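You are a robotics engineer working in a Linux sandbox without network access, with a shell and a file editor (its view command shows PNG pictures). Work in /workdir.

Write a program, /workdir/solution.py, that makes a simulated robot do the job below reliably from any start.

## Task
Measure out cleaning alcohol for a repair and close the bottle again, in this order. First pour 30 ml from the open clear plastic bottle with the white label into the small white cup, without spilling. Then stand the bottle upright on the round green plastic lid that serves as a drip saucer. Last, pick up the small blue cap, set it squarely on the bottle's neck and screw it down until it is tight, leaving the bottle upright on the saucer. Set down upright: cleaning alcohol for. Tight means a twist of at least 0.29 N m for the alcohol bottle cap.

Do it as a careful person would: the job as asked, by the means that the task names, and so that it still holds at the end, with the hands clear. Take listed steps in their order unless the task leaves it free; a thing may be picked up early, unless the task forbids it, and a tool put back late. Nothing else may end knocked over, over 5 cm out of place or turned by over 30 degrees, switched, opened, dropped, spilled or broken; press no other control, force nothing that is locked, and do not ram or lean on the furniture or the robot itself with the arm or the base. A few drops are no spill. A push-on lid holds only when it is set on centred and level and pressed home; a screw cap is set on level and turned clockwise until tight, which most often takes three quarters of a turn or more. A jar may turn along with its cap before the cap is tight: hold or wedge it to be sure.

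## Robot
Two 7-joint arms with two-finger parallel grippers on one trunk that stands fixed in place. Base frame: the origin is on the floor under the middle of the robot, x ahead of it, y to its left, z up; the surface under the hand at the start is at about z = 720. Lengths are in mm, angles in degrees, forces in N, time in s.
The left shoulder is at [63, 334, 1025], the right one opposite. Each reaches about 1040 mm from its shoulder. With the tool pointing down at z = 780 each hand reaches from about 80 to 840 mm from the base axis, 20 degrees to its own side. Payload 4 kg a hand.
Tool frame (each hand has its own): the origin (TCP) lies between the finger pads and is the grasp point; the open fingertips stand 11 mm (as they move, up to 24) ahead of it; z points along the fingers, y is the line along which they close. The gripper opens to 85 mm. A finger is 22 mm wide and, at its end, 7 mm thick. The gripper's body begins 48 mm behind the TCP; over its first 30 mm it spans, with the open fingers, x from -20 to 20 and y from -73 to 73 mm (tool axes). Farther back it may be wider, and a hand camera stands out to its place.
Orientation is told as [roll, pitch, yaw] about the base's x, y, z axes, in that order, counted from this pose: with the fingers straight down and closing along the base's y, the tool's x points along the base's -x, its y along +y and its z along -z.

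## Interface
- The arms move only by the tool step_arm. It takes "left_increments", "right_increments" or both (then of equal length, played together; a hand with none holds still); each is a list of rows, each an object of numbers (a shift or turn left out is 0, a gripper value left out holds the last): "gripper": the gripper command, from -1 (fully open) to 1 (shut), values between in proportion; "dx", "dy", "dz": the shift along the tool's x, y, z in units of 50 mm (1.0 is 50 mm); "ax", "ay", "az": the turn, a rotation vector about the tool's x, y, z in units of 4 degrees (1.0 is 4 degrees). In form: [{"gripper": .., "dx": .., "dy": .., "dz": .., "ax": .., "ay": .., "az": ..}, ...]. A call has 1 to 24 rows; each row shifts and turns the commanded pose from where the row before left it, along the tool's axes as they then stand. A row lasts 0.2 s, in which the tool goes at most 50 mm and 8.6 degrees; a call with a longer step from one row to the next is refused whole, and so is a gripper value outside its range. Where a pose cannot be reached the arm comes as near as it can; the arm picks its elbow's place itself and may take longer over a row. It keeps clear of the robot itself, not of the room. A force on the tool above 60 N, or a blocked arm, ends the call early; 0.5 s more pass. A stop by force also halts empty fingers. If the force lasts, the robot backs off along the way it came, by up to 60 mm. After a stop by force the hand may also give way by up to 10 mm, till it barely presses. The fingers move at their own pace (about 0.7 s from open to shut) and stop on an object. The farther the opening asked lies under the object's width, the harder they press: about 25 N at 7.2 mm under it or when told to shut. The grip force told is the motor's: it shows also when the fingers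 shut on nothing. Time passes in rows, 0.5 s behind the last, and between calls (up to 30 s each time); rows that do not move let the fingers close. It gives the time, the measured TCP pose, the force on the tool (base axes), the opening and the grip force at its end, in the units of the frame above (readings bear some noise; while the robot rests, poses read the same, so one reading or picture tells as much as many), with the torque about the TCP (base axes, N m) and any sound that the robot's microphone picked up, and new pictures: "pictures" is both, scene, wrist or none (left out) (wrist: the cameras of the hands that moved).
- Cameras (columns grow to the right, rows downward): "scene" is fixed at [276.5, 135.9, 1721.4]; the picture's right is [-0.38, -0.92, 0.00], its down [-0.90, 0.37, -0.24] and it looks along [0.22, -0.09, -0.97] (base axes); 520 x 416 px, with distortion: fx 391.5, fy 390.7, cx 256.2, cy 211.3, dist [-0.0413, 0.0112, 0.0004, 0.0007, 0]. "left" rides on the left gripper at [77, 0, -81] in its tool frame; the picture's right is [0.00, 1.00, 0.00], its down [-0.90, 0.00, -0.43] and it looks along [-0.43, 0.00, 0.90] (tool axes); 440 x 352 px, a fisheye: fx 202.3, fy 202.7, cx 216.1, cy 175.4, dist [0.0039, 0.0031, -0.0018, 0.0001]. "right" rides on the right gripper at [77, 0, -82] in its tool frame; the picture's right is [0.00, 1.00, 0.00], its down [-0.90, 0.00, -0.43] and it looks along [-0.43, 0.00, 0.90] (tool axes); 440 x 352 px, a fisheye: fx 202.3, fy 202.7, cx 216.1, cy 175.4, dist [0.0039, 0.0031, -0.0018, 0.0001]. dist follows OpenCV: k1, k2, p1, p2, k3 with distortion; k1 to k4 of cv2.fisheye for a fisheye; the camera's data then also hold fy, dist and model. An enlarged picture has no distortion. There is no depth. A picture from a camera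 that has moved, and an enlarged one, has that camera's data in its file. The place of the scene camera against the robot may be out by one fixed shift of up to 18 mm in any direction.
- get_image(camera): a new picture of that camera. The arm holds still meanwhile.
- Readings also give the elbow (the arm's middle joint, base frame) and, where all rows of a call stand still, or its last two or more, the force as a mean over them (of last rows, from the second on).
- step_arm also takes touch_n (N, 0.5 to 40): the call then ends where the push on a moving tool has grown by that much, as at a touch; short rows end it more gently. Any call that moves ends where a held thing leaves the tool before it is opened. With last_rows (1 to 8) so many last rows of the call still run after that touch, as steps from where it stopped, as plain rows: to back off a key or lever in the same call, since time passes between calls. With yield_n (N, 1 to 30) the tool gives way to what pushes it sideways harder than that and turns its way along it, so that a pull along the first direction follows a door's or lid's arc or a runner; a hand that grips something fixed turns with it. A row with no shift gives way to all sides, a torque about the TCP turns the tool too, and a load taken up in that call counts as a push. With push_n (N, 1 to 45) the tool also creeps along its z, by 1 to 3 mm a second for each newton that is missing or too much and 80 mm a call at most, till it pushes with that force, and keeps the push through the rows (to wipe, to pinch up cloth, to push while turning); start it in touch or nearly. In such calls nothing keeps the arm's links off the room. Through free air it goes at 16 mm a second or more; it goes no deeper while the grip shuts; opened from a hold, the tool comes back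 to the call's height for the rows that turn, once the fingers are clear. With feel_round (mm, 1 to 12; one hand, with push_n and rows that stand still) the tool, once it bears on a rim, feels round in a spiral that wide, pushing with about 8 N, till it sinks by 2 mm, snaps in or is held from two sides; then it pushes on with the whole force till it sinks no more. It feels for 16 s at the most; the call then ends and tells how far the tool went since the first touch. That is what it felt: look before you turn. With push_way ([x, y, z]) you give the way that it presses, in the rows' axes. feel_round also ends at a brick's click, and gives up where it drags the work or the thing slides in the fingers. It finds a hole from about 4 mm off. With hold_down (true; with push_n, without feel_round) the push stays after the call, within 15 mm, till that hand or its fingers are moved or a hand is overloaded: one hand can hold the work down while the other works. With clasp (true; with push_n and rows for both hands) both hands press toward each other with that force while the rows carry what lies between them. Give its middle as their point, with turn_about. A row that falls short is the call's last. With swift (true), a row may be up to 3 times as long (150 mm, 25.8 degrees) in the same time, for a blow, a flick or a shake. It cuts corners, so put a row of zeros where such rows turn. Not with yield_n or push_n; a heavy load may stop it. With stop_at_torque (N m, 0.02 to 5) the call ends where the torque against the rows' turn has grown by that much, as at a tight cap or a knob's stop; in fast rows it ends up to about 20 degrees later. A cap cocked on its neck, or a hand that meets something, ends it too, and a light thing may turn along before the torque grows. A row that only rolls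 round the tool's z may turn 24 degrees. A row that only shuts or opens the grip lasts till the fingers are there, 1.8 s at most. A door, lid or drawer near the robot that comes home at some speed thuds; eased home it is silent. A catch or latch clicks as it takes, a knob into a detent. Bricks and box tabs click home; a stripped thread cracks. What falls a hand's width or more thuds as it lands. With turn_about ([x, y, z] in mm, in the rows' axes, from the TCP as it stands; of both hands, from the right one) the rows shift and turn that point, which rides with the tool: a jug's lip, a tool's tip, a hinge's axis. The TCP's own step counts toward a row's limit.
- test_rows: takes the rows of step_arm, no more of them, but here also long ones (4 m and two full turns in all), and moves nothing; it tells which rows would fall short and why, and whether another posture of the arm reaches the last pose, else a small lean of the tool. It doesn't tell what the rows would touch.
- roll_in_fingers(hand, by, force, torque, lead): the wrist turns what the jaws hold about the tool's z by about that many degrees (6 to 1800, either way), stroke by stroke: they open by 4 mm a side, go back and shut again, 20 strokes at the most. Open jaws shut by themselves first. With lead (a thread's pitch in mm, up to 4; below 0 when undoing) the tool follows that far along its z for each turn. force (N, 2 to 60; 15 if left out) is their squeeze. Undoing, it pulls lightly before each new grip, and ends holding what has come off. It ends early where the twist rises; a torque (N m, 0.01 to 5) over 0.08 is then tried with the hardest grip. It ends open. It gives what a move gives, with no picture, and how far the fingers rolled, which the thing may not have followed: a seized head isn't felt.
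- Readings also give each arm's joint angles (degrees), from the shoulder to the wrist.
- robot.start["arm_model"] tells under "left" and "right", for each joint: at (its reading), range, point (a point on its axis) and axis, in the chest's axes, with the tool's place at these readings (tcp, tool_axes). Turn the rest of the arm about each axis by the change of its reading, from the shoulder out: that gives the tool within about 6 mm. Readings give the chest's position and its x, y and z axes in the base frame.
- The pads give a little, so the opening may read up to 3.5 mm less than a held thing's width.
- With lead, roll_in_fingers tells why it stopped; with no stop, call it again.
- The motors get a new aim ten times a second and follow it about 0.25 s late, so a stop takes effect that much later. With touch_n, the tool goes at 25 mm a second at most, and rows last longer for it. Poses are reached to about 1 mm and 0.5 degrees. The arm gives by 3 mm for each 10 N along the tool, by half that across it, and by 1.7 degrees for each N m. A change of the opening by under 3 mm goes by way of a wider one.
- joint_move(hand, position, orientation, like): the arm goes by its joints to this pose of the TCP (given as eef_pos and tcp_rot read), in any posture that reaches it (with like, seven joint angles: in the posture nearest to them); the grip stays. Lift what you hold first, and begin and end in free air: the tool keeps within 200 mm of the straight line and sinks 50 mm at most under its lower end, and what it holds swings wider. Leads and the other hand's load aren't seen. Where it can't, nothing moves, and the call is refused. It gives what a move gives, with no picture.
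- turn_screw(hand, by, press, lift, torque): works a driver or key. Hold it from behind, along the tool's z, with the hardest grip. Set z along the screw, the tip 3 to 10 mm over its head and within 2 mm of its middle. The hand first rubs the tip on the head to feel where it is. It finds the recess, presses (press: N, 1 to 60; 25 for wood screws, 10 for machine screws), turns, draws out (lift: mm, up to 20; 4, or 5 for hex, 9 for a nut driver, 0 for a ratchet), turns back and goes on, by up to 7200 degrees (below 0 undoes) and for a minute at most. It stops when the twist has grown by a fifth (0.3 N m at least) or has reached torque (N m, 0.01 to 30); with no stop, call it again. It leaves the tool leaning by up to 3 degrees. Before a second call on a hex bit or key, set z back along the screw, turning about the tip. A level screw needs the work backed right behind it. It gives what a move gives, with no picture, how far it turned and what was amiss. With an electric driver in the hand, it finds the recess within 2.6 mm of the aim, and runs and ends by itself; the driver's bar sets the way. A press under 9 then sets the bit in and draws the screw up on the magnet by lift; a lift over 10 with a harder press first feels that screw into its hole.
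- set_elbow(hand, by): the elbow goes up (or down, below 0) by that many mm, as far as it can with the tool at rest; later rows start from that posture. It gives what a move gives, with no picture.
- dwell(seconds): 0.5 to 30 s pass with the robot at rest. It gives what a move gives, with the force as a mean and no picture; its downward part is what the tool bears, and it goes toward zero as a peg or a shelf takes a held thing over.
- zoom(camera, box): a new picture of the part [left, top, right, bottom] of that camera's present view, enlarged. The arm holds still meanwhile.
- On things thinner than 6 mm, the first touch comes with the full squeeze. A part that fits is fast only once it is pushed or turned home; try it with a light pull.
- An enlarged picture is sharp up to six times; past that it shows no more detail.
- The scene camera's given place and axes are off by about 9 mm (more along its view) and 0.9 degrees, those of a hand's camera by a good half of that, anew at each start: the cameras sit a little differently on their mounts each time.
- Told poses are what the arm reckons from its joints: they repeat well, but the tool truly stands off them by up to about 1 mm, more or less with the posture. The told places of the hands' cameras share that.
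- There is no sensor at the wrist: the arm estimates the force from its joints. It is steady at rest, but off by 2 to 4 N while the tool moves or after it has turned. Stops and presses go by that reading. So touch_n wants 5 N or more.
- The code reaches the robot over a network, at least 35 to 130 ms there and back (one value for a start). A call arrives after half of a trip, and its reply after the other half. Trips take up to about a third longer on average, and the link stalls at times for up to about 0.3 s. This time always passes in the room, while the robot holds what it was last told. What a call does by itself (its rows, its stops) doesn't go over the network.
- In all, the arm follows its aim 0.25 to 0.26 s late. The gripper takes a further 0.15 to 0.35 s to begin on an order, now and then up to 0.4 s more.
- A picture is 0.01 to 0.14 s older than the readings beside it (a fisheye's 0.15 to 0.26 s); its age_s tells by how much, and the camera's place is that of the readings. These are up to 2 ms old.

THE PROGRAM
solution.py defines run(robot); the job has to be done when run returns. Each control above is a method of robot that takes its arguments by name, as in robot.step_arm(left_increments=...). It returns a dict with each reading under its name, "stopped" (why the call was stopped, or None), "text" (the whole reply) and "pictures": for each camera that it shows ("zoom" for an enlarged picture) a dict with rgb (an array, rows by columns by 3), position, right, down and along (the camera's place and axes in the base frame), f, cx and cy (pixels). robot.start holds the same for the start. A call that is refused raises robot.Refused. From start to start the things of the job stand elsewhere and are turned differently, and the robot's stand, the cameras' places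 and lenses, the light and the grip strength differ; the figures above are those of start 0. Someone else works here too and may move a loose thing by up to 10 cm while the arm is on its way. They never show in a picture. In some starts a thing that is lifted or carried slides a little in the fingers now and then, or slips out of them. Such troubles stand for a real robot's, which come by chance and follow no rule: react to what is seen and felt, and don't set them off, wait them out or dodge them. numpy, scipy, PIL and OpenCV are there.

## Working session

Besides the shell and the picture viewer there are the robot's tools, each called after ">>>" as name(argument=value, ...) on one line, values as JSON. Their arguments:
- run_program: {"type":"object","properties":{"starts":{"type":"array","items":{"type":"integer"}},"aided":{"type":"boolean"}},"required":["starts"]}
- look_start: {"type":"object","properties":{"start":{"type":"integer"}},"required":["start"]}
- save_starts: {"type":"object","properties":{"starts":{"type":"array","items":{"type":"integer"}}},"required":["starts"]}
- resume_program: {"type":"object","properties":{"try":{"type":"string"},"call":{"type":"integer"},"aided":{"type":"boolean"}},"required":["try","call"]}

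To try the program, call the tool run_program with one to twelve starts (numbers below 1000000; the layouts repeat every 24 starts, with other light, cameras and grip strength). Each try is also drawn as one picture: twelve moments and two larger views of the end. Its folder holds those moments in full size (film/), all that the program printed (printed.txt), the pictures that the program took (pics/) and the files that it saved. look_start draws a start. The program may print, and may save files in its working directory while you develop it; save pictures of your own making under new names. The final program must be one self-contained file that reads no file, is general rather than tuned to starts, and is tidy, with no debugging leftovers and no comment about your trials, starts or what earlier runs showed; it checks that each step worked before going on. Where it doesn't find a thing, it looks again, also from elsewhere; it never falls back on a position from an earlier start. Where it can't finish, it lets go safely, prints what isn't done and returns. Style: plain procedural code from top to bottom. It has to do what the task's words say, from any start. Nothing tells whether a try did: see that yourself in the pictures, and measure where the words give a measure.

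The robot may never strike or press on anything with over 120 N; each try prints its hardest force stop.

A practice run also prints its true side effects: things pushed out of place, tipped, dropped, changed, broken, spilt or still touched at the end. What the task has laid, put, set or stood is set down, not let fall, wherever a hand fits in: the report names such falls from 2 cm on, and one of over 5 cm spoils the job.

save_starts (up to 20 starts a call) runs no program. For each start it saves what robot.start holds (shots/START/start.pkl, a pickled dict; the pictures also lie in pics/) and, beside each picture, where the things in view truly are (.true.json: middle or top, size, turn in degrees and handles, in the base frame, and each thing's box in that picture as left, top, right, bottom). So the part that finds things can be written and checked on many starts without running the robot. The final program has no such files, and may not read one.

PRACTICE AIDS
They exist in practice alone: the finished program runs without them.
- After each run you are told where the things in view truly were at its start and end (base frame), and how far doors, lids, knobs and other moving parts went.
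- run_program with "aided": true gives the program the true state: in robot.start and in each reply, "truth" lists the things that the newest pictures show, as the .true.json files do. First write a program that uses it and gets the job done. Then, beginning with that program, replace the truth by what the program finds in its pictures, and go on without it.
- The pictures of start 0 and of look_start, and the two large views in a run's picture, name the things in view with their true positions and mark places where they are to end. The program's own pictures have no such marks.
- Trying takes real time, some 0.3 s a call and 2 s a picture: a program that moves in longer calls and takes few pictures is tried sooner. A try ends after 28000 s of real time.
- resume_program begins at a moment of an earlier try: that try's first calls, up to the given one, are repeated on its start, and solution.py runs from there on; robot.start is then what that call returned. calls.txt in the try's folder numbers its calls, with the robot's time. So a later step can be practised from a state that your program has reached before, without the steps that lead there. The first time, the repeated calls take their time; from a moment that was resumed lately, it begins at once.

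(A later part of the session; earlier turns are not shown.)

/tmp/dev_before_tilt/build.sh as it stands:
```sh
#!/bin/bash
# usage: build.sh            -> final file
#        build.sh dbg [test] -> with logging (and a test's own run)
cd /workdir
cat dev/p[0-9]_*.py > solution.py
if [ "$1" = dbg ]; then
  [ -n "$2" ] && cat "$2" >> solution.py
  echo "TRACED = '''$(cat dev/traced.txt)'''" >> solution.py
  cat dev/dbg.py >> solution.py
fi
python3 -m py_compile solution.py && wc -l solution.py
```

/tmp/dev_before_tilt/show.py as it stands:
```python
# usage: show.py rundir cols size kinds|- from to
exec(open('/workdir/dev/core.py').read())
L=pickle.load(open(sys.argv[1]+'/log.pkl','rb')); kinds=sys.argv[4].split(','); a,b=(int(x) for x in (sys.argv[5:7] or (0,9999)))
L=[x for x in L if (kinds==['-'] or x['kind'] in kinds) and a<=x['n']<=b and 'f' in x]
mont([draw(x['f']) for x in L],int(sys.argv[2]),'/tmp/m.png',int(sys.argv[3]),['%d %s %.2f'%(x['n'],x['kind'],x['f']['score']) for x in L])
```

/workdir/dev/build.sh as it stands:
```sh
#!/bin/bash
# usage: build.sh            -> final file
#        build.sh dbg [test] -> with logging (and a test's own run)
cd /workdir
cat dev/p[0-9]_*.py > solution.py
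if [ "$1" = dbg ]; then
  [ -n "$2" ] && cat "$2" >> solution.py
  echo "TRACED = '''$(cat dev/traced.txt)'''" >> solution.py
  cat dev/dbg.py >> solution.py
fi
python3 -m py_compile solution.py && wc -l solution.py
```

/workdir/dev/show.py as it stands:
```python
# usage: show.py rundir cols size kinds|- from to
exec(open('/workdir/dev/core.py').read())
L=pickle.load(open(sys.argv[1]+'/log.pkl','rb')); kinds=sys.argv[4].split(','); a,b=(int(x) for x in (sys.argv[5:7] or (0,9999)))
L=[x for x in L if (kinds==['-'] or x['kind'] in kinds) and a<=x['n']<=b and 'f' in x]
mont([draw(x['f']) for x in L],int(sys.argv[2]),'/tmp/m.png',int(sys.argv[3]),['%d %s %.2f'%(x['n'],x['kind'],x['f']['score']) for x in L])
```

```bash
cd /workdir; cat dev/dbg.py dev/resume.py dev/begin.py dev/tail.py dev/sum.sh dev/ed.py | cut -c1-220; cat dev/traced.txt
```

```text
# ---- development wrapper
import pickle, time, warnings, traceback
np.set_printoptions(precision=1, suppress=True, linewidth=200)
TRUE = {}; LOG = []
_N = {'bottle': 'bottle', 'cup': 'cup', 'lid': 'saucer', 'cap': 'cap'}
CALLS = [0]
def _truth(r):
    for t in r.get('truth', []):
        n = _N.get(t['name'].split()[-1])
        if n:
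            new = np.array(t['centre'][:2] + [t['foot_top_z'][0]], float)
            TRUE[n] = new; TRUE[n + '_'] = (t['yaw'], t['tilt'])
def say(*a):
    with open('log.txt', 'a') as f: print('[%d %.0fs]' % (CALLS[0], state['now']['clock']), *a, file=f)
_call = call
STATES = {}
def call(control, **k):
    import copy
    STATES[CALLS[0]] = copy.deepcopy(({a: b for a, b in state.items() if a not in ('robot', 'now', 'views', 'room')}, places))
    try:
        r = _call(control, **k)
    except Exception as e:
        CALLS[0] += 1; say('REFUSED', control, str(e)[:200]); raise
    CALLS[0] += 1; _truth(r)
    if r.get('stopped'): say('stopped:', control, r['stopped'][:110])
    if control == 'test_rows' and 'fall short' in r['text']: say('SHORT', r['text'][:300])
    for line in r['text'].splitlines():
        if 'sound' in line: say(line[:150])
    if control == 'roll_in_fingers': say([l for l in r['text'].splitlines() if l.split(':')[0] in ('fingers rolled', 'strokes', 'stopped')], r['right_eef_pos'], r['right_tcp_rot'], r['right_moment'], r['right_opening'])
    return r
def keep(kind, **k):
    LOG.append(dict(kind=kind, n=CALLS[0], truth=dict(TRUE), now={a: b for a, b in state['now'].items() if a != 'pictures'}, **k))
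_locate = locate
def locate(picture, shape, guess, *a, **k):
    f = _locate(picture, shape, guess, *a, **k)
    n = ([k for k in SHAPES if SHAPES[k] is shape] + ['tips' if 'edges' in shape else 'neck' if shape is NECK else 'cbottle' if shape is CAPPED_BOTTLE else 'ucap' if shape is UPTURNED_CAP else 'lcap'])[0]
    if n in ('neck', 'lcap'): say('     lean', f['axes'][:2, 2] * 57.3, 'dz %.1f' % (f['place'] - guess)[2], [TRUE.get(k) for k in (('bottle', 'bottle_') if n == 'neck' else ('cap', 'cap_'))])
    say('  fit', n, '%.2f' % f['score'], f['place'], 'd=%d' % norm(f['place'] - picture['position']), 'from guess', (f['place'] - guess)[:2], *(['ERR', f['place'] - TRUE[n]] if n in TRUE else []))
    keep(n, f=f)
    return f
_lif = locate_in_fingers
def locate_in_fingers(picture, shape, foot, frame, tool, *a):
    f = _lif(picture, shape, foot, frame, tool, *a)
    say('  held %.2f' % f['score'], 'slid', (f['place'] - foot) @ frame, 'swung', turn_between(frame, f['axes']), 'tcp in thing', (pose('left')[0] - f['place']) @ f['axes'])
    keep('held', f=f)
    return f
_true_up = true_up
def true_up(hand, *s):
    t = time.time(); r = _true_up(hand, *s)
    say('MOUNT', hand, state['mounts'][hand][:3], state['mounts'][hand][3:] * 10, '%.1fs' % (time.time() - t))
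    return r
def _trace(name):
    f = globals()[name]
    def g(*a, **k):
        say('>>', name, *[x for x in a if isinstance(x, (str, float, int)) or (isinstance(x, np.ndarray) and x.size < 4)])
        r = f(*a, **k)
        if isinstance(r, (float, int, bool, np.bool_, np.ndarray)): say('<<', name, r if isinstance(r, np.ndarray) else round(float(r), 2))
        return r
    globals()[name] = g
for _n in TRACED.split():
    if _n in globals(): _trace(_n)
_run = run
def run(robot):
    _truth(robot.start)
    try:
        _run(robot)
    except Exception:
        print(traceback.format_exc()[-600:]); say(traceback.format_exc())
    say('END', TRUE)
    pickle.dump({'at': STATES, 'room': np.float32(np.round(state.get('room', 0)))}, open('states.pkl', 'wb'))
    pickle.dump(LOG, open('log.pkl', 'wb'))
# usage: resume.py rundir call  -> writes dev/begin.py with the program's state at that call
import sys,pickle,base64,zlib
S=pickle.load(open(sys.argv[1]+'/states.pkl','rb')); n=int(sys.argv[2])
st,pl=S['at'][n]; st=dict(st,room=S['room'])
b=base64.b85encode(zlib.compress(pickle.dumps((st,pl)))).decode()
open('/workdir/dev/begin.py','w').write('''

def begin(robot):
    import pickle, zlib, base64
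    st, pl = pickle.loads(zlib.decompress(base64.b85decode(%r)))
    state.update(st, robot=robot, now=robot.start, views={}); places.update(pl)
    for c in ("left", "right", "scene"): wide_view(c)
'''%b)
print({k:v for k,v in st.items() if k not in('room','trail')},pl)


def begin(robot):
    import pickle, zlib, base64
    st, pl = pickle.loads(zlib.decompress(base64.b85decode('c%1E>4YXcWdFO8+L7<?ZAYf5r3pOff)S#eI?mdT(@M+YDh^PS)4H_VZ8v#W<28BRVq<FE2AB~jKh}1?(EoG?QMLRabFb+c<hcb?(EX&GbS%+acE{0(_bN=Uj{&}Cf-)HZ$_c`aiHy`)9{@!qMvOmt*zh^(sbI#ej
    state.update(st, robot=robot, now=robot.start, views={}); places.update(pl)
    for c in ("left", "right", "scene"): wide_view(c)


def run(robot):
    begin(robot); state["retry"] = 0
    afresh = [clear_hands, partial(find_again, "saucer", "bottle", "cup", "cap")]
    for step in STEPS:
        for retry in range(4):
            state["retry"] = retry
            if succeeds(*afresh if retry else [], globals()[step]): break
        else:
            print("Not done", step); return
#!/bin/bash
for d in "$@"; do echo "== $d"; grep -h "MOUNT\|<< cup_volume\|>> trickle\|standing\|tight \|pinched\|touch \[\|SHORT\|REFUSED\|sound\|fingers rolled\|>> put_bottle_aside\|>> relay\|>> slide_saucer\|Error\|left the tool\
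def sub(f,a,b):
    f='/workdir/dev/'+f; s=open(f).read(); assert s.count(a)==1,(f,a,s.count(a)); open(f,'w').write(s.replace(a,b))
def func(f,name,new):
    f='/workdir/dev/'+f; s=open(f).read(); a=s.index('def %s('%name); b=s.find('\n\n\n',a)
    open(f,'w').write(s[:a]+new.strip('\n')+(s[b:] if b>0 else '\n') if new.strip() else s[:a]+s[b+3:])
survey search take_bottle carry come_near find_again slide_saucer cup_volume trickle put_bottle_aside set_bottle_down stand_bottle_on_saucer close_bottle relay_cap ready_cap pick_up_cap seat_cap tighten_cap return_saucer clear_hands
 free_saucer set_out
 deepen_grip pinch_cap
```

```bash
cd /workdir; cat dev/sum.sh; sed -i 's/\\|pinched\\|/\\|pinched\\|\\] rim\\|pressed\\|seen\\|aside \\|/' dev/sum.sh; python3 dev/resume.py runs/028_start11 220; (cat dev/begin.py; echo 'STEPS=["close_bottle","tidy_up"]'; cat dev/tail.py) > /tmp/t.py; dev/build.sh dbg /tmp/t.py
```

```text
#!/bin/bash
for d in "$@"; do echo "== $d"; grep -h "MOUNT\|<< cup_volume\|>> trickle\|standing\|tight \|pinched\|touch \[\|SHORT\|REFUSED\|sound\|fingers rolled\|>> put_bottle_aside\|>> relay\|>> slide_saucer\|Error\|left the tool\|>> carry" $d/log.txt | sed 's/^\[\([0-9]*\) [0-9]*s\]/\1/; s/<< cup_volume/v/; s/^[0-9]* v / /' | cut -c1-${W:-60} | tr '\n' '|'; echo; done
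{'grip': None, 'home': array([832.65916592, 221.83512359, 720.        ]), 'upturned': np.False_, 'capped': np.False_, 'tight': False, 'mounts': {'scene': array([0., 0., 0., 0., 0., 0.]), 'left': array([ 8.4007878 ,  0.39185209, -2.60568342,  0.43594652,  0.07241399,
        0.30753072]), 'right': array([ 1.34215391,  0.53787582, 12.56370807, -0.0396347 , -0.24777298,
       -0.11486218])}, 'doubts': {'scene': 8.0, 'left': 1.5, 'right': 1.5}} {'bottle': array([606.85417828,  49.74512305, 723.        ]), 'cup': array([529.88130438, 370.57999221, 720.        ]), 'cap': array([684.8287051 , -99.33376342, 720.        ]), 'saucer': array([607.43005246,  48.64067965, 720.        ])}
1628 solution.py
```

>>> resume_program(try="028_start11", call=220, aided=true)

```text
start 11: the program ran to its end; ended at 465 s after 181 calls; force stops 0; side effects: none; picture: runs/038_start11/film.png
truly, at the start (base frame, mm): cleaning alcohol bottle middle [527.0, 172.0, 777.0], turned -117.0 degrees; parts washing cup middle [529.0, 371.0, 745.0], turned 24.0 degrees; green plastic lid middle [833.0, 223.0, 724.0], turned -102.0 degrees; alcohol bottle cap middle [686.0, -100.0, 721.0], turned 90.0 degrees; glass fuse middle [636.0, -250.0, 723.0], turned 100.0 degrees; blackened fuse middle [686.0, -250.0, 723.0], turned 100.0 degrees; dusting brush middle [498.0, -365.0, 724.0], turned 10.0 degrees
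truly, at the end (base frame, mm): cleaning alcohol bottle middle [834.0, 218.0, 780.0], turned 121.0 degrees; parts washing cup middle [529.0, 371.0, 745.0], turned 24.0 degrees; green plastic lid middle [833.0, 218.0, 724.0], turned -114.0 degrees; grey 9 V battery middle [528.0, -450.0, 728.0], turned -180.0 degrees; blue 9 V battery middle [528.0, -490.0, 728.0], turned -180.0 degrees; dusting brush middle [498.0, -365.0, 724.0], turned 10.0 degrees; sorting tray middle [380.0, -490.0, 731.0], turned 90.0 degrees; glass fuse middle [636.0, -250.0, 723.0], turned 100.0 degrees; blackened fuse middle [686.0, -250.0, 723.0], turned 100.0 degrees
truly, parts that move: spares drawer slides from 0 (shut) to 280 (open) mm: 0 at the start, 0 to 0 on the way, 0 at the end; tool drawer slides from 0 (shut) to 280 (open) mm: 0 at the start, 0 to 0 on the way, 0 at the end
The cap sits squarely and took a twist of 0.42 N m.
```

```bash
cd /workdir; cut -c1-200 runs/038_start11/log.txt | grep -v "fit bottle\|fit cbottle" | head -120; python3 dev/show.py runs/038_start11 5 300 lcap,neck
```

```text
[3 241s] >> close_bottle
[3 241s] >> ready_cap
[3 241s] >> stand_bottle_on_saucer
[4 243s] >> stand_bottle_on_saucer
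[4 243s] >> come_near left bottle 3
[4 243s] >> set_out left bottle
[34 270s] >> pick_up_cap
[34 270s] >> pinch_cap right
[35 271s] >> come_near right cap 2
[35 271s] >> set_out right cap
[40 277s]   fit cap 0.98 [685.1 -98.9 718.7] d=201 from guess [0.3 0.4] ERR [-0.9  1.1 -1.3]
[40 277s]   fit ucap 0.38 [ 680.3 -100.7  721.7] d=196 from guess [-4.6 -1.4]
[42 279s]   fit cap 0.98 [685.2 -99.  719.6] d=201 from guess [ 0.1 -0.1] ERR [-0.8  1.  -0.4]
[42 279s]   fit ucap 0.48 [ 678.4 -101.6  727. ] d=191 from guess [-6.7 -2.8]
[45 281s]   fit cap 0.98 [685.2 -99.3 721.4] d=135 from guess [ 0.  -0.3] ERR [-0.8  0.7  1.4]
[45 281s]   fit ucap 0.61 [683.5 -99.9 724. ] d=132 from guess [-1.7 -1. ]
[47 282s]   fit cap 0.98 [685.3 -98.9 720.3] d=137 from guess [0.1 0.4] ERR [-0.7  1.1  0.3]
[47 282s]   fit ucap 0.63 [683.4 -99.4 723.3] d=133 from guess [-1.8 -0.1]
[51 287s] stopped: step_arm stopped in row 14 (right hand): the force on the tool changed by as much as was asked; the commanded pose now 
[51 287s] touch [-0.8 -0.2 -0.1]
[52 290s] pinched [-0.5  0.3  0.3] 26.9 1.2
[55 293s] >> deepen_grip
[56 293s]   fit saucer 0.59 [606.2  52.2 719.8] d=171 from guess [-1.2  3.6] ERR [-0.8  2.2 -0.2]
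[62 298s] stopped: step_arm stopped in row 9 (right hand): the force on the tool changed by as much as was asked; the commanded pose now l
[62 298s] rim [ 0.5 -0.4 -5.7]
[63 301s] pressed [  2.3   1.3 -11.8] 27.5 19.7
[75 308s]      lean [-0.7 -0.7] dz -0.7 [array([613., -39., 741.]), (104.0, 2)]
[75 308s]   fit lcap 0.91 [612.7 -37.6 730. ] d=128 from guess [0.9 2.4]
[77 311s] >> seat_cap
[79 312s]      lean [-2.6 -0.5] dz -1.2 [array([559.,  18., 868.]), (102.0, 3)]
[79 312s]   fit lcap 0.92 [559.3  19.4 856.6] d=129 from guess [1.3 2.2]
[80 312s]      lean [0. 0.] dz 1.4 [array([607.,  50., 723.]), (123.0, 0)]
[80 312s]   fit neck 0.68 [605.5  50.9 813.9] d=187 from guess [-1.7  1.5]
[81 312s]      lean [0. 0.] dz -1.4 [array([607.,  50., 723.]), (123.0, 0)]
[81 312s]   fit neck 0.62 [606.5  50.2 811.1] d=96 from guess [-0.8  0.8]
[81 312s] seen [ 0.7  2.  -1.2] [-0.9  0.7  2.8]
[87 317s]      lean [0.6 2.6] dz -1.5 [array([605.,  50., 851.]), (102.0, 3)]
[87 317s]   fit lcap 0.98 [605.1  48.6 838.4] d=85 from guess [ 0.8 -0.1]
[87 317s] aside -1.566125947010075 along -0.16570048412573646 lean 2.714117677538644 [ 1.   0.5 -1.6]
[91 319s]      lean [-0.3 -0. ] dz -1.4 [array([607.,  50., 852.]), (102.0, 1)]
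[91 319s]   fit lcap 0.98 [607.1  49.9 838.9] d=85 from guess [ 0.8 -0. ]
[91 319s] aside 0.24766751121596312 along -0.5625345206855727 lean 0.30656513432837534 [ 0.7 -0.  -1.4]
[93 323s] stopped: step_arm stopped in row 15 (right hand): the force on the tool changed by as much as was asked; the commanded pose now 
[93 323s] standing 5.696492303703849 [ -1.1   0.3 120.2]
[97 327s] >> tighten_cap
[99 328s]      lean [-0.   0.3] dz -0.1 [array([607.,  50., 841.]), (102.0, 0)]
[99 328s]   fit lcap 0.95 [606.8  49.7 828.1] d=88 from guess [-0.4  0.3]
[115 370s] stopped: roll_in_fingers the twist at the wrist rose to the torque asked for
[115 370s] ['fingers rolled: 260.0', 'strokes: 4', 'stopped: the twist at the wrist rose to the torque asked for'] [607.3, 49.6, 853.4] [-0.6, -0.6, -175.2] [-0.16, 0.14, 0.01] 41.5
[120 374s]      lean [-0.1  0.3] dz -3.0 [array([607.,  50., 838.]), (-168.0, 0)]
[120 374s]   fit lcap 0.95 [607.   49.6 825.2] d=90 from guess [-0.3  0.2]
[120 374s] tight [ -0.3   0.3 116. ] 0.3375154676414359
[120 374s] >> clear_hands
[133 396s] >> return_saucer
[133 396s] >> slide_saucer [[832.7 221.8 720. ]]
[134 397s] >> come_near left saucer 2
[134 397s] >> set_out left saucer
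[139 406s]   fit saucer 0.74 [607.5  47.5 718.5] d=244 from guess [ 1.3 -4.7] ERR [ 0.5 -2.5 -1.5]
[141 407s]   fit saucer 0.74 [607.   48.7 719.1] d=245 from guess [-0.5  1.2] ERR [ 0.  -1.3 -0.9]
[143 408s]   fit saucer 0.74 [607.1  48.7 719.1] d=245 from guess [0. 0.] ERR [ 0.1 -1.3 -0.9]
[146 410s]   fit saucer 0.74 [606.3  47.7 718.5] d=169 from guess [-0.8 -1. ] ERR [-0.7 -2.3 -1.5]
[148 411s]   fit saucer 0.74 [607.1  48.3 718.8] d=169 from guess [0.8 0.6] ERR [ 0.1 -1.7 -1.2]
[150 416s] stopped: step_arm stopped in row 20 (left hand): the force on the tool changed by as much as was asked; the commanded pose now l
[150 416s] touch [-0.5  0.6 -3.1]
[162 433s]   fit saucer 0.76 [833.6 217.1 718.7] d=237 from guess [-0.4 -0. ] ERR [ 0.6 -0.9 -1.3]
[164 434s]   fit saucer 0.76 [833.6 217.1 718.8] d=237 from guess [-0.  0.] ERR [ 0.6 -0.9 -1.2]
[168 442s] >> find_again saucer bottle
[170 447s] >> search left saucer [680.  60. 720.]
[172 447s]   fit saucer 0.13 [812.6 216.1 717.5] d=541 from guess [24.6  8.1] ERR [-20.4  -1.9  -2.5]
[172 447s] >> search left bottle [680.  60. 720.]
[179 459s]   fit saucer 0.77 [833.3 216.9 718.8] d=470 from guess [-0.2 -0.2] ERR [ 0.3 -1.1 -1.2]
[181 465s] >> stand_bottle_on_saucer
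[181 465s] >> clear_hands
[181 465s] END {'bottle': array([834., 218., 723.]), 'bottle_': (121.0, 0), 'cup': array([529., 371., 720.]), 'cup_': (24.0, 0), 'saucer': array([833., 218., 720.]), 'saucer_': (-114.0, 0), 'cap': arr
```

View /tmp/m.png

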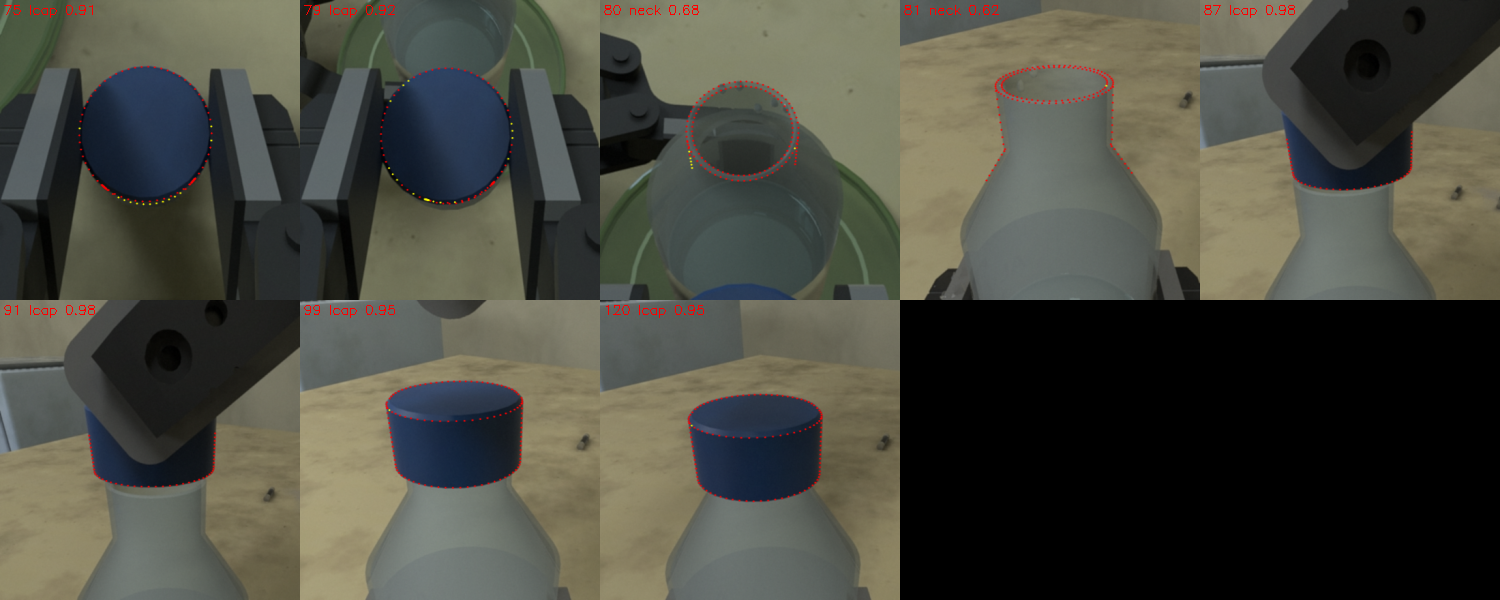

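View /workdir/runs/038_start11/film.png

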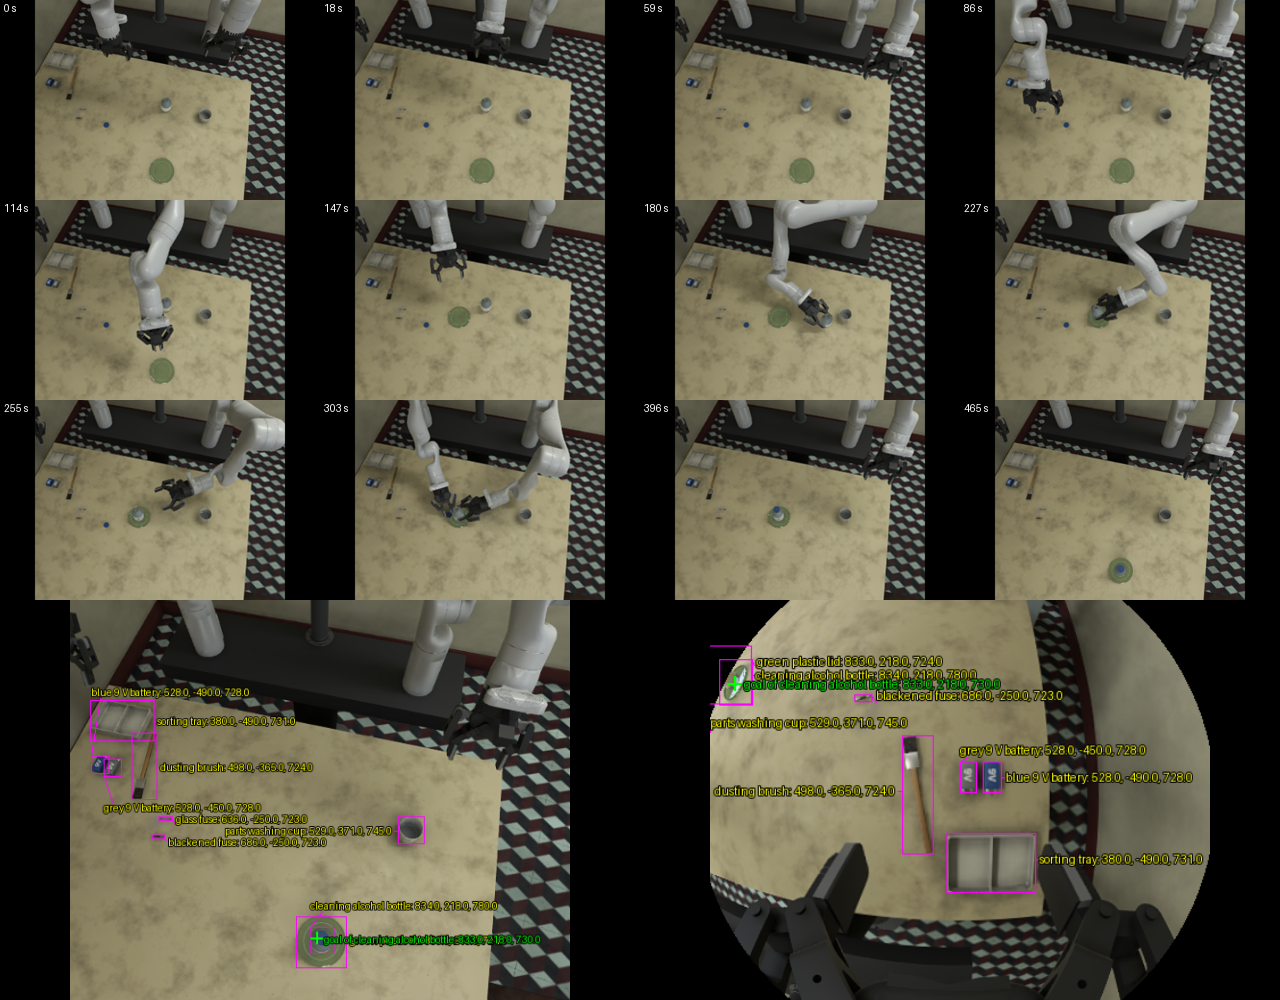

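```bash
cd /workdir; dev/build.sh dbg
```

```text
1609 solution.py
```

>>> run_program(starts=[2,3,5,8], aided=true)

```text
start 2: the program ran to its end; ended at 958 s after 871 calls; force stops 0; side effects: none; picture: runs/039_start2/film.png
truly, at the start (base frame, mm): cleaning alcohol bottle middle [488.0, 195.0, 777.0], turned 130.0 degrees; parts washing cup middle [649.0, 183.0, 745.0], turned 58.0 degrees; green plastic lid middle [926.0, 74.0, 724.0], turned 48.0 degrees; glass fuse middle [550.0, -193.0, 723.0], turned 100.0 degrees; alcohol bottle cap middle [600.0, -43.0, 721.0], turned 90.0 degrees; blackened fuse middle [600.0, -193.0, 723.0], turned 100.0 degrees; dusting brush middle [598.0, -365.0, 724.0], turned 10.0 degrees
truly, at the end (base frame, mm): cleaning alcohol bottle middle [692.0, 266.0, 777.0], turned 121.0 degrees; parts washing cup middle [649.0, 183.0, 745.0], turned 58.0 degrees; green plastic lid middle [884.0, 3.0, 724.0], turned 34.0 degrees; sorting tray middle [480.0, -490.0, 731.0], turned 90.0 degrees; grey 9 V battery middle [628.0, -450.0, 728.0], turned -180.0 degrees; dusting brush middle [598.0, -365.0, 724.0], turned 10.0 degrees; blue 9 V battery middle [628.0, -490.0, 728.0], turned -180.0 degrees; glass fuse middle [550.0, -193.0, 723.0], turned 100.0 degrees; blackened fuse middle [600.0, -193.0, 723.0], turned 100.0 degrees
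truly, parts that move: spares drawer slides from 0 (shut) to 280 (open) mm: 0 at the start, 0 to 0 on the way, 0 at the end; tool drawer slides from 0 (shut) to 280 (open) mm: 0 at the start, 0 to 0 on the way, 0 at the end
Trouble: the bottle is not seen in the fingers
Trouble: the bottle is not seen in the fingers
Trouble: the bottle is not seen in the fingers
Trouble: the bottle is not seen in the fingers
Trouble: the bottle is not seen in the fingers
Trouble: the bottle is not seen in the fingers
Trouble: the bottle is not seen in the fingers
Trouble: the bottle is not seen in the fingers
Not done: pouring 30 ml into the cup, standing the bottle on the saucer, screwing the cap tight, leaving the saucer in its place

start 3: the program ran to its end; ended at 396 s after 322 calls; force stops 0; side effects: none; picture: runs/039_start3/film.png
truly, at the start (base frame, mm): cleaning alcohol bottle middle [405.0, -212.0, 777.0], turned -64.0 degrees; parts washing cup middle [552.0, 176.0, 745.0], turned -50.0 degrees; green plastic lid middle [602.0, 36.0, 724.0], turned -139.0 degrees; blackened fuse middle [455.0, -350.0, 723.0], turned 100.0 degrees; dusting brush middle [498.0, -465.0, 724.0], turned 10.0 degrees; glass fuse middle [405.0, -350.0, 723.0], turned 100.0 degrees; grey 9 V battery middle [528.0, -550.0, 728.0], turned -180.0 degrees; blue 9 V battery middle [528.0, -590.0, 728.0], turned -180.0 degrees; alcohol bottle cap middle [455.0, -200.0, 721.0], turned 90.0 degrees; sorting tray middle [380.0, -590.0, 731.0], turned 90.0 degrees
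truly, at the end (base frame, mm): cleaning alcohol bottle middle [601.0, 42.0, 780.0], turned 8.0 degrees; parts washing cup middle [552.0, 176.0, 745.0], turned -50.0 degrees; green plastic lid middle [601.0, 36.0, 724.0], turned -139.0 degrees; dusting brush middle [498.0, -465.0, 724.0], turned 10.0 degrees; blackened fuse middle [455.0, -350.0, 723.0], turned 100.0 degrees; glass fuse middle [405.0, -350.0, 723.0], turned 100.0 degrees; grey 9 V battery middle [528.0, -550.0, 728.0], turned -180.0 degrees; blue 9 V battery middle [528.0, -590.0, 728.0], turned -180.0 degrees; sorting tray middle [380.0, -590.0, 731.0], turned 90.0 degrees; alcohol bottle cap middle [601.0, 42.0, 840.0], turned 158.0 degrees
truly, parts that move: spares drawer slides from 0 (shut) to 280 (open) mm: 0 at the start, 0 to 0 on the way, 0 at the end; tool drawer slides from 0 (shut) to 280 (open) mm: 0 at the start, 0 to 0 on the way, 0 at the end
The cup holds 29.9 ml.
The cap sits squarely and took a twist of 0.42 N m.
The job is done.

start 5: the program ran to its end; ended at 622 s after 511 calls; force stops 0; side effects: none; picture: runs/039_start5/film.png
truly, at the start (base frame, mm): cleaning alcohol bottle middle [299.0, 235.0, 777.0], turned -122.0 degrees; parts washing cup middle [660.0, 317.0, 745.0], turned 6.0 degrees; green plastic lid middle [703.0, 170.0, 724.0], turned 107.0 degrees; alcohol bottle cap middle [500.0, 30.0, 721.0], turned 90.0 degrees; blackened fuse middle [500.0, -120.0, 723.0], turned 100.0 degrees
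truly, at the end (base frame, mm): cleaning alcohol bottle middle [706.0, 175.0, 780.0], turned -89.0 degrees; parts washing cup middle [660.0, 317.0, 745.0], turned 6.0 degrees; green plastic lid middle [705.0, 167.0, 724.0], turned 98.0 degrees; grey 9 V battery middle [528.0, -450.0, 728.0], turned -180.0 degrees; blue 9 V battery middle [528.0, -490.0, 728.0], turned -180.0 degrees; dusting brush middle [498.0, -365.0, 724.0], turned 10.0 degrees; sorting tray middle [380.0, -490.0, 731.0], turned 90.0 degrees; alcohol bottle cap middle [706.0, 175.0, 840.0], turned 136.0 degrees; glass fuse middle [450.0, -120.0, 723.0], turned 100.0 degrees; blackened fuse middle [500.0, -120.0, 723.0], turned 100.0 degrees
truly, parts that move: spares drawer slides from 0 (shut) to 280 (open) mm: 0 at the start, 0 to 0 on the way, 0 at the end; tool drawer slides from 0 (shut) to 280 (open) mm: 0 at the start, 0 to 0 on the way, 0 at the end
The cup holds 30.3 ml.
Trouble: the left camera does not show the cap
The cap sits squarely and took a twist of 0.42 N m.
The job is done.

start 8: the program ran to its end; ended at 582 s after 447 calls; force stops 0; side effects: none; picture: runs/039_start8/film.png
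truly, at the start (base frame, mm): cleaning alcohol bottle middle [493.0, 62.0, 777.0], turned -145.0 degrees; parts washing cup middle [531.0, 407.0, 745.0], turned 166.0 degrees; green plastic lid middle [842.0, -182.0, 724.0], turned -50.0 degrees; alcohol bottle cap middle [651.0, -100.0, 721.0], turned 90.0 degrees; dusting brush middle [498.0, -365.0, 724.0], turned 10.0 degrees
truly, at the end (base frame, mm): cleaning alcohol bottle middle [835.0, -172.0, 780.0], turned -118.0 degrees; parts washing cup middle [531.0, 407.0, 745.0], turned 166.0 degrees; green plastic lid middle [839.0, -178.0, 724.0], turned -44.0 degrees; grey 9 V battery middle [528.0, -450.0, 728.0], turned -180.0 degrees; blue 9 V battery middle [528.0, -490.0, 728.0], turned -180.0 degrees; dusting brush middle [498.0, -365.0, 724.0], turned 10.0 degrees; sorting tray middle [380.0, -490.0, 731.0], turned 90.0 degrees; blackened fuse middle [651.0, -250.0, 723.0], turned 100.0 degrees
truly, parts that move: spares drawer slides from 0 (shut) to 280 (open) mm: 0 at the start, 0 to 0 on the way, 0 at the end; tool drawer slides from 0 (shut) to 280 (open) mm: 0 at the start, 0 to 0 on the way, 0 at the end
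The cup holds 29.4 ml.
The cap sits squarely and took a twist of 0.42 N m.
The job is done.
```

```bash
cd /workdir; W=90 dev/sum.sh runs/039_start{3,5,8}; cut -c1-190 runs/039_start2/log.txt | awk '/>> take_bottle/{f=1} f' | head -90
```

```text
== runs/039_start3
38 MOUNT left [-2.3  0.3  8.2] [-7.4  4.6 -0.4] 0.1s|77 MOUNT right [  1.8   3.7 -14.9] [-2.1 -1.8  0.4] 0.1s|105 >> carry the cup| 0.0|120 >> trickle -77.18448817358615 80 86.72631578947369 0.0| 0.0| 0.0| 0.0| 0.0| 0.0| 0.0| 7.99| 16.41| 19.47| 25.28| 25.28| 25.28| 25.28| 29.88| 29.88|170 >> carry the saucer|243 touch [ 0.5 -1.  -0.1]|244 pinched [-0.5 -1.1  0.3] 27.1 4.0|254 rim [ 0.1 -0.2 -5.2]|255 pressed [  1.4   1.  -11.6] 28.1 15.3|273 seen [ 2.8  2.5 -3.7] [ 2.3 -1.9  0.5]|277 aside -2.1064353089522005 along -0.24845438596315775 lean 3.857471013207103 [ 0.6  2.7|281 aside 0.3065933480648487 along -0.2521740541989954 lean 0.07945067679495824 [ 0.6  3.5|283 standing 5.877186753977867 [ -0.1  -2.  121.3]|299 ['fingers rolled: 249.0', 'strokes: 4', 'stopped: the twist at the wrist rose to the t|304 tight [  0.5   1.3 117. ] 0.12426075795653119|
== runs/039_start5
43 MOUNT left [-3.  -3.7 -6.7] [-1.1  3.  -2.5] 0.2s|78 MOUNT right [ 3.3  2.4 -6.1] [-1.8 -0.4 -2.6] 0.1s|78 >> slide_saucer|93 touch [ 0.8 -0.2  0.3]|137 >> carry the cup| 0.0|152 >> trickle -46.19043243642467 -80 86.72631578947369 0.0| 0.0| 0.0| 0.0| 0.78| 0.0| 0.0| 4.74| 20.79| 22.12| 24.37| 27.56| 30.35|196 >> carry the saucer|265 touch [-1.1  0.8  0.1]|266 pinched [-1.   0.4  0.6] 27.1 3.6|274 rim [-0.   0.4 -7.4]|275 pressed [  1.9   1.6 -11.2] 29.2 22.5|293 seen [ 1.8 -1.8 -6.4] [-0.2 -0.6  0.8]|299 aside -1.0298059870039933 along 2.5847529792493784 lean 1.417263816862526 [0.7 1.4 3.8|303 aside 0.11019862832822844 along 1.6957900108129098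 lean 1.7414894671735308 [0.6 0.4 3.|307 aside -0.4773820528014574 along 0.6334689736078816 lean 2.1445612458364236 [ 0.7 -0.1 |393 touch [-0.4 -0.7  0.3]|394 pinched [ 0.4 -0.9  0.5] 27.6 3.5|402 rim [-0.1 -0.8 -4.7]|403 pressed [  1.9   1.3 -11.3] 27.6 16.8|421 seen [ 1.9 -0.4 -2.7] [ 0.4 -2.1  0.3]|427 aside -1.6647229257078004 along -0.4945437064072506 lean 6.443582250543148 [ 0.4  0.4 |437 aside 0.025452853628260594 along -1.5161248066122357 lean 0.22306903997095495 [ 0.2  1|439 standing 5.147280196500901 [ -0.1  -1.3 121.2]|455 ['fingers rolled: 250.0', 'strokes: 4', 'stopped: the twist at the wrist rose to the t|460 tight [  0.1   0.2 117.8] 0.3029273961996405|473 >> slide_saucer [[704.7 169.1 720. ]]|488 touch [-0.3  0.3 -3. ]|
== runs/039_start8
39 MOUNT left [-3.  -0.4 -5.5] [2.1 1.  2.4] 0.1s|73 MOUNT right [  5.7   2.9 -12. ] [-0.2 -3.  -2.2] 0.1s|73 >> slide_saucer|88 touch [0.3 0.5 0. ]|106 >> slide_saucer|123 touch [-0.7 -0.2  0.4]|139 >> slide_saucer|154 touch [ 0.8 -0.6  0.4]|173 REFUSED joint_move it found no way there; nothing moved|196 >> carry the cup| 0.0|211 >> trickle -50.72793532327592 80 86.72631578947369 0.0| 0.0| 0.0| 0.0| 0.0| 0.0| 0.0| 6.77| 12.99| 18.15| 22.12| 23.47| 26.19| 29.41|257 >> carry the saucer|328 touch [-0.1 -0.2 -0.3]|329 pinched [0.3 0.2 0.1] 27.6 3.2|337 rim [ 0.2 -0.3 -5.5]|338 pressed [  0.9   0.8 -11.6] 28.0 21.8|352 seen [ 1.3 -1.4 -1.9] [ 1.9 -3.9  1.4]|356 aside -1.3283205253187365 along -2.073415356010784 lean 4.506712269559242 [-1.1 -0.  -|362 aside -0.23072100335380605 along -2.4122785162267113 lean 0.31697336115197566 [-1.8  0|364 standing 5.71223015645819 [  0.5  -0.9 121. ]|384 ['fingers rolled: 245.0', 'strokes: 4', 'stopped: the twist at the wrist rose to the t|389 tight [ -1.2   0.  117.4] 0.28663727953734114|402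 >> slide_saucer [[ 842.  -183.9  720. ]]|417 touch [ 1.   0.9 -3.4]|
[115 171s] >> take_bottle
[115 171s] >> come_near left bottle 3
[115 171s] >> set_out left bottle
[120 181s]   fit bottle 0.71 [488.5 194.1 718.7] d=302 from guess [ 2.  -0.5] ERR [ 0.5 -0.9 -1.3]
[122 182s]   fit bottle 0.71 [488.4 194.1 719.2] d=302 from guess [-0. -0.] ERR [ 0.4 -0.9 -0.8]
[125 185s]   fit bottle 0.71 [487.7 194.5 720.1] d=206 from guess [-0.7  0.3] ERR [-0.3 -0.5  0.1]
[127 186s]   fit bottle 0.70 [487.9 194.5 719.8] d=207 from guess [ 0.1 -0. ] ERR [-0.1 -0.5 -0.2]
[130 188s]   fit bottle 0.65 [487.7 195.  719.7] d=170 from guess [-0.2  0.5] ERR [-0.3 -0.  -0.3]
[132 190s]   fit bottle 0.65 [487.5 194.6 719.6] d=171 from guess [-0.1 -0.4] ERR [-0.5 -0.4 -0.4]
[137 194s]   held 0.69 slid [ 0.5 -1.  -0.2] swung [-0.1 -0.5 -0. ] tcp in thing [-3.5  0.9 50.2]
[137 194s] >> carry the cup
[145 203s]   held 0.71 slid [  6.   -0.7 -18.4] swung [-0.3 -0.3  0. ] tcp in thing [-9.2  0.3 68.6]
[146 203s]   fit cup 0.76 [650.1 182.1 719. ] d=236 from guess [3.  0.2] ERR [ 1.1 -0.9 -1. ]
[148 205s]   fit cup 0.76 [650.1 182.  719. ] d=236 from guess [-0. -0.] ERR [ 1.1 -1.  -1. ]
[149 205s]   held 0.71 slid [-0.  -0.7 -0. ] swung [-0.2 -0.   0. ] tcp in thing [-9.1  0.4 68.7]
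[149 205s] >> take_bottle
[149 205s] >> put_bottle_aside
[149 205s] >> carry a free spot
[155 208s]   held 0.70 slid [-0.1 -0.8  0.2] swung [-0.2  0.  -0. ] tcp in thing [-9.1  0.7 68.5]
[155 208s] >> set_bottle_down [700.1 274.4 720. ]
[158 210s]   held 0.70 slid [ 0.4 -0.7 -0.2] swung [-0.1 -0.1 -0. ] tcp in thing [-9.4  0.5 68.7]
[162 215s] stopped: step_arm stopped in row 13 (left hand): the force on the tool changed by as much as was asked; the commanded pose now l
[163 215s]   held 0.71 slid [-0.3 -0.5  0.3] swung [-0.2  0.1  0. ] tcp in thing [-9.2  0.3 68.4]
[167 221s] >> come_near left bottle 3
[167 221s] >> set_out left bottle
[175 226s]   fit bottle 0.69 [700.5 274.9 719.8] d=300 from guess [ 0.1 -0. ] ERR [ 1.5 -1.1 -0.2]
[177 227s]   fit bottle 0.69 [700.2 274.7 719.5] d=300 from guess [-0.3 -0.2] ERR [ 1.2 -1.3 -0.5]
[180 230s]   fit bottle 0.70 [699.6 274.2 719.4] d=207 from guess [-0.6 -0.5] ERR [ 0.6 -1.8 -0.6]
[182 231s]   fit bottle 0.69 [699.9 274.5 719.8] d=207 from guess [0.3 0.4] ERR [ 0.9 -1.5 -0.2]
[185 233s]   fit bottle 0.65 [699.1 274.4 719.7] d=170 from guess [-0.8 -0.1] ERR [ 0.1 -1.6 -0.3]
[187 234s]   fit bottle 0.65 [699.1 274.8 719.9] d=171 from guess [0.1 0.4] ERR [ 0.1 -1.2 -0.1]
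[192 239s]   held 0.68 slid [ 1.2 -0.9 -0.1] swung [ 0.1 -0.6  0. ] tcp in thing [-4.4  0.9 50.5]
[192 239s] >> carry the cup
[198 243s]   held 0.67 slid [-0.5 -0.4  0.2] swung [ 0.1  0.  -0. ] tcp in thing [-3.9  0.5 50.3]
[199 243s]   fit cup 0.76 [650.2 182.1 719. ] d=236 from guess [0.1 0. ] ERR [ 1.2 -0.9 -1. ]
[201 244s]   fit cup 0.76 [650.2 182.  718.8] d=236 from guess [ 0.  -0.1] ERR [ 1.2 -1.  -1.2]
[202 244s]   held 0.67 slid [-0.1 -0.4  0.1] swung [ 0.1 -0.   0. ] tcp in thing [-3.8  0.5 50.2]
[204 246s] >> cup_volume
[205 246s]   fit cup 0.73 [650.1 182.  718.9] d=237 from guess [-0.1  0. ] ERR [ 1.1 -1.  -1.1]
[205 246s] << cup_volume 0.0
[205 246s] >> trickle -59.05612905069438 -80 86.72631578947369 0.0
[207 250s] >> cup_volume
[208 250s]   fit cup 0.71 [651.1 183.3 717.7] d=140 from guess [0.9 1.3] ERR [ 2.1  0.3 -2.3]
[208 250s] << cup_volume 0.0
[209 250s]   held 0.63 slid [ 0.  -0.9 -0.7] swung [ 0.2  0.1 -0.1] tcp in thing [-3.9  1.1 51. ]
[211 253s] >> cup_volume
[212 253s]   fit cup 0.71 [651.1 183.4 717.5] d=135 from guess [0.9 1.4] ERR [ 2.1  0.4 -2.5]
[212 253s] << cup_volume 0.0
[213 253s]   held 0.39 slid [-0.6 -1.1 -1.9] swung [-0.1  2.7  0.9] tcp in thing [-5.7  1.1 52.6]
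[215 259s] >> clear_hands
[215 259s] >> put_bottle_aside
[215 259s] >> carry a free spot
[221 261s]   held 0.67 slid [ 0.2 -0.6  1. ] swung [ 0.1 -0.1  0. ] tcp in thing [-4.   0.7 50. ]
[221 261s] >> set_bottle_down [699.5 281.4 720. ]
[224 262s]   held 0.67 slid [-0.1 -0.5 -0. ] swung [0.1 0.  0. ] tcp in thing [-3.9  0.6 50. ]
[228 267s] stopped: step_arm stopped in row 11 (left hand): the force on the tool changed by as much as was asked; the commanded pose now l
[229 267s]   held 0.69 slid [ 0.  -0.8 -0.3] swung [ 0.1 -0.1  0. ] tcp in thing [-3.8  0.9 50.4]
[237 283s] >> find_again saucer bottle cup cap
[240 289s]   fit saucer 0.94 [ 700.3 -149.4  718.2] d=559 from guess [0. 1.] ERR [ 0.3 -0.4 -1.8]
[241 289s]   fit bottle 0.73 [700.5 282.6 719.1] d=489 from guess [1.  1.2] ERR [ 2.5 -0.4 -0.9]
[242 289s]   fit cup 0.82 [649.9 182.8 720.1] d=449 from guess [-0.3  0.7] ERR [ 0.9 -0.2  0.1]
[243 289s]   fit cap 0.99 [601.7 -44.  715.9] d=477 from guess [ 3.2 -0.6] ERR [ 1.7 -1.  -4.1]
[243 289s]   fit ucap 0.59 [596.6 -35.8 720.1] d=468 from guess [-1.8  7.6]
[244 295s] >> take_bottle
[244 295s] >> come_near left bottle 3
[244 295s] >> set_out left bottle
[249 305s]   fit bottle 0.69 [698.9 281.1 719.4] d=301 from guess [-1.6 -1.5] ERR [ 0.9 -1.9 -0.6]
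[251 306s]   fit bottle 0.69 [699.3 281.4 719.4] d=301 from guess [0.4 0.3] ERR [ 1.3 -1.6 -0.6]
[254 308s]   fit bottle 0.71 [698.7 281.3 719.9] d=207 from guess [-0.6 -0.1] ERR [ 0.7 -1.7 -0.1]
[256 310s]   fit bottle 0.70 [698.7 281.5 720.3] d=206 from guess [-0.   0.2] ERR [ 0.7 -1.5  0.3]
[259 312s]   fit bottle 0.63 [698.  281.8 720. ] d=171 from guess [-0.7  0.3] ERR [ 0.  -1.2 -0. ]
[261 313s]   fit bottle 0.63 [697.9 281.9 719.8] d=171 from guess [-0.1  0.1] ERR [-0.1 -1.1 -0.2]
[266 319s]   held 0.66 slid [ 1.1 -0.7  0.2] swung [ 0.2 -0.6 -0. ] tcp in thing [-3.2  0.8 49.7]
[266 319s] >> carry the cup
[272 323s]   held 0.67 slid [ 0.4 -0.6  0.1] swung [0.3 0.1 0. ] tcp in thing [-3.7  0.8 49.6]
[273 323s]   fit cup 0.76 [650.1 182.  718.9] d=236 from guess [ 0.1 -0.8] ERR [ 1.1 -1.  -1.1]
[275 324s]   fit cup 0.76 [650.1 181.9 718.9] d=236 from guess [ 0.  -0.1] ERR [ 1.1 -1.1 -1.1]
[276 324s]   held 0.66 slid [-0.  -0.6  0.1] swung [0.2 0.  0. ] tcp in thing [-3.6  0.8 49.5]
[278 326s] >> cup_volume
[279 326s]   fit cup 0.73 [650.2 181.9 719. ] d=236 from guess [0.1 0. ] ERR [ 1.2 -1.1 -1. ]
[279 326s] << cup_volume 0.0
[279 326s] >> trickle -58.995883445234355 -80 86.72631578947369 0.0
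[281 330s] >> cup_volume
[282 330s]   fit cup 0.70 [651.3 183.3 717.9] d=138 from guess [1.2 1.4] ERR [ 2.3  0.3 -2.1]
[282 330s] << cup_volume 0.0
[283 330s]   held 0.59 slid [ 3.6 -2.5 -5.7] swung [-0.9 -4.   2.6] tcp in thing [-3.3  1.8 55.6]
[285 333s] >> cup_volume
[286 333s]   fit cup 0.70 [651.3 183.7 717.9] d=134 from guess [1.3 1.7] ERR [ 2.3  0.7 -2.1]
[286 333s] << cup_volume 0.0
[287 333s]   held 0.59 slid [ 0.1 -1.9 -0.1] swung [-0.9 -0.2  0. ] tcp in thing [-3.3  1.  55.7]
```

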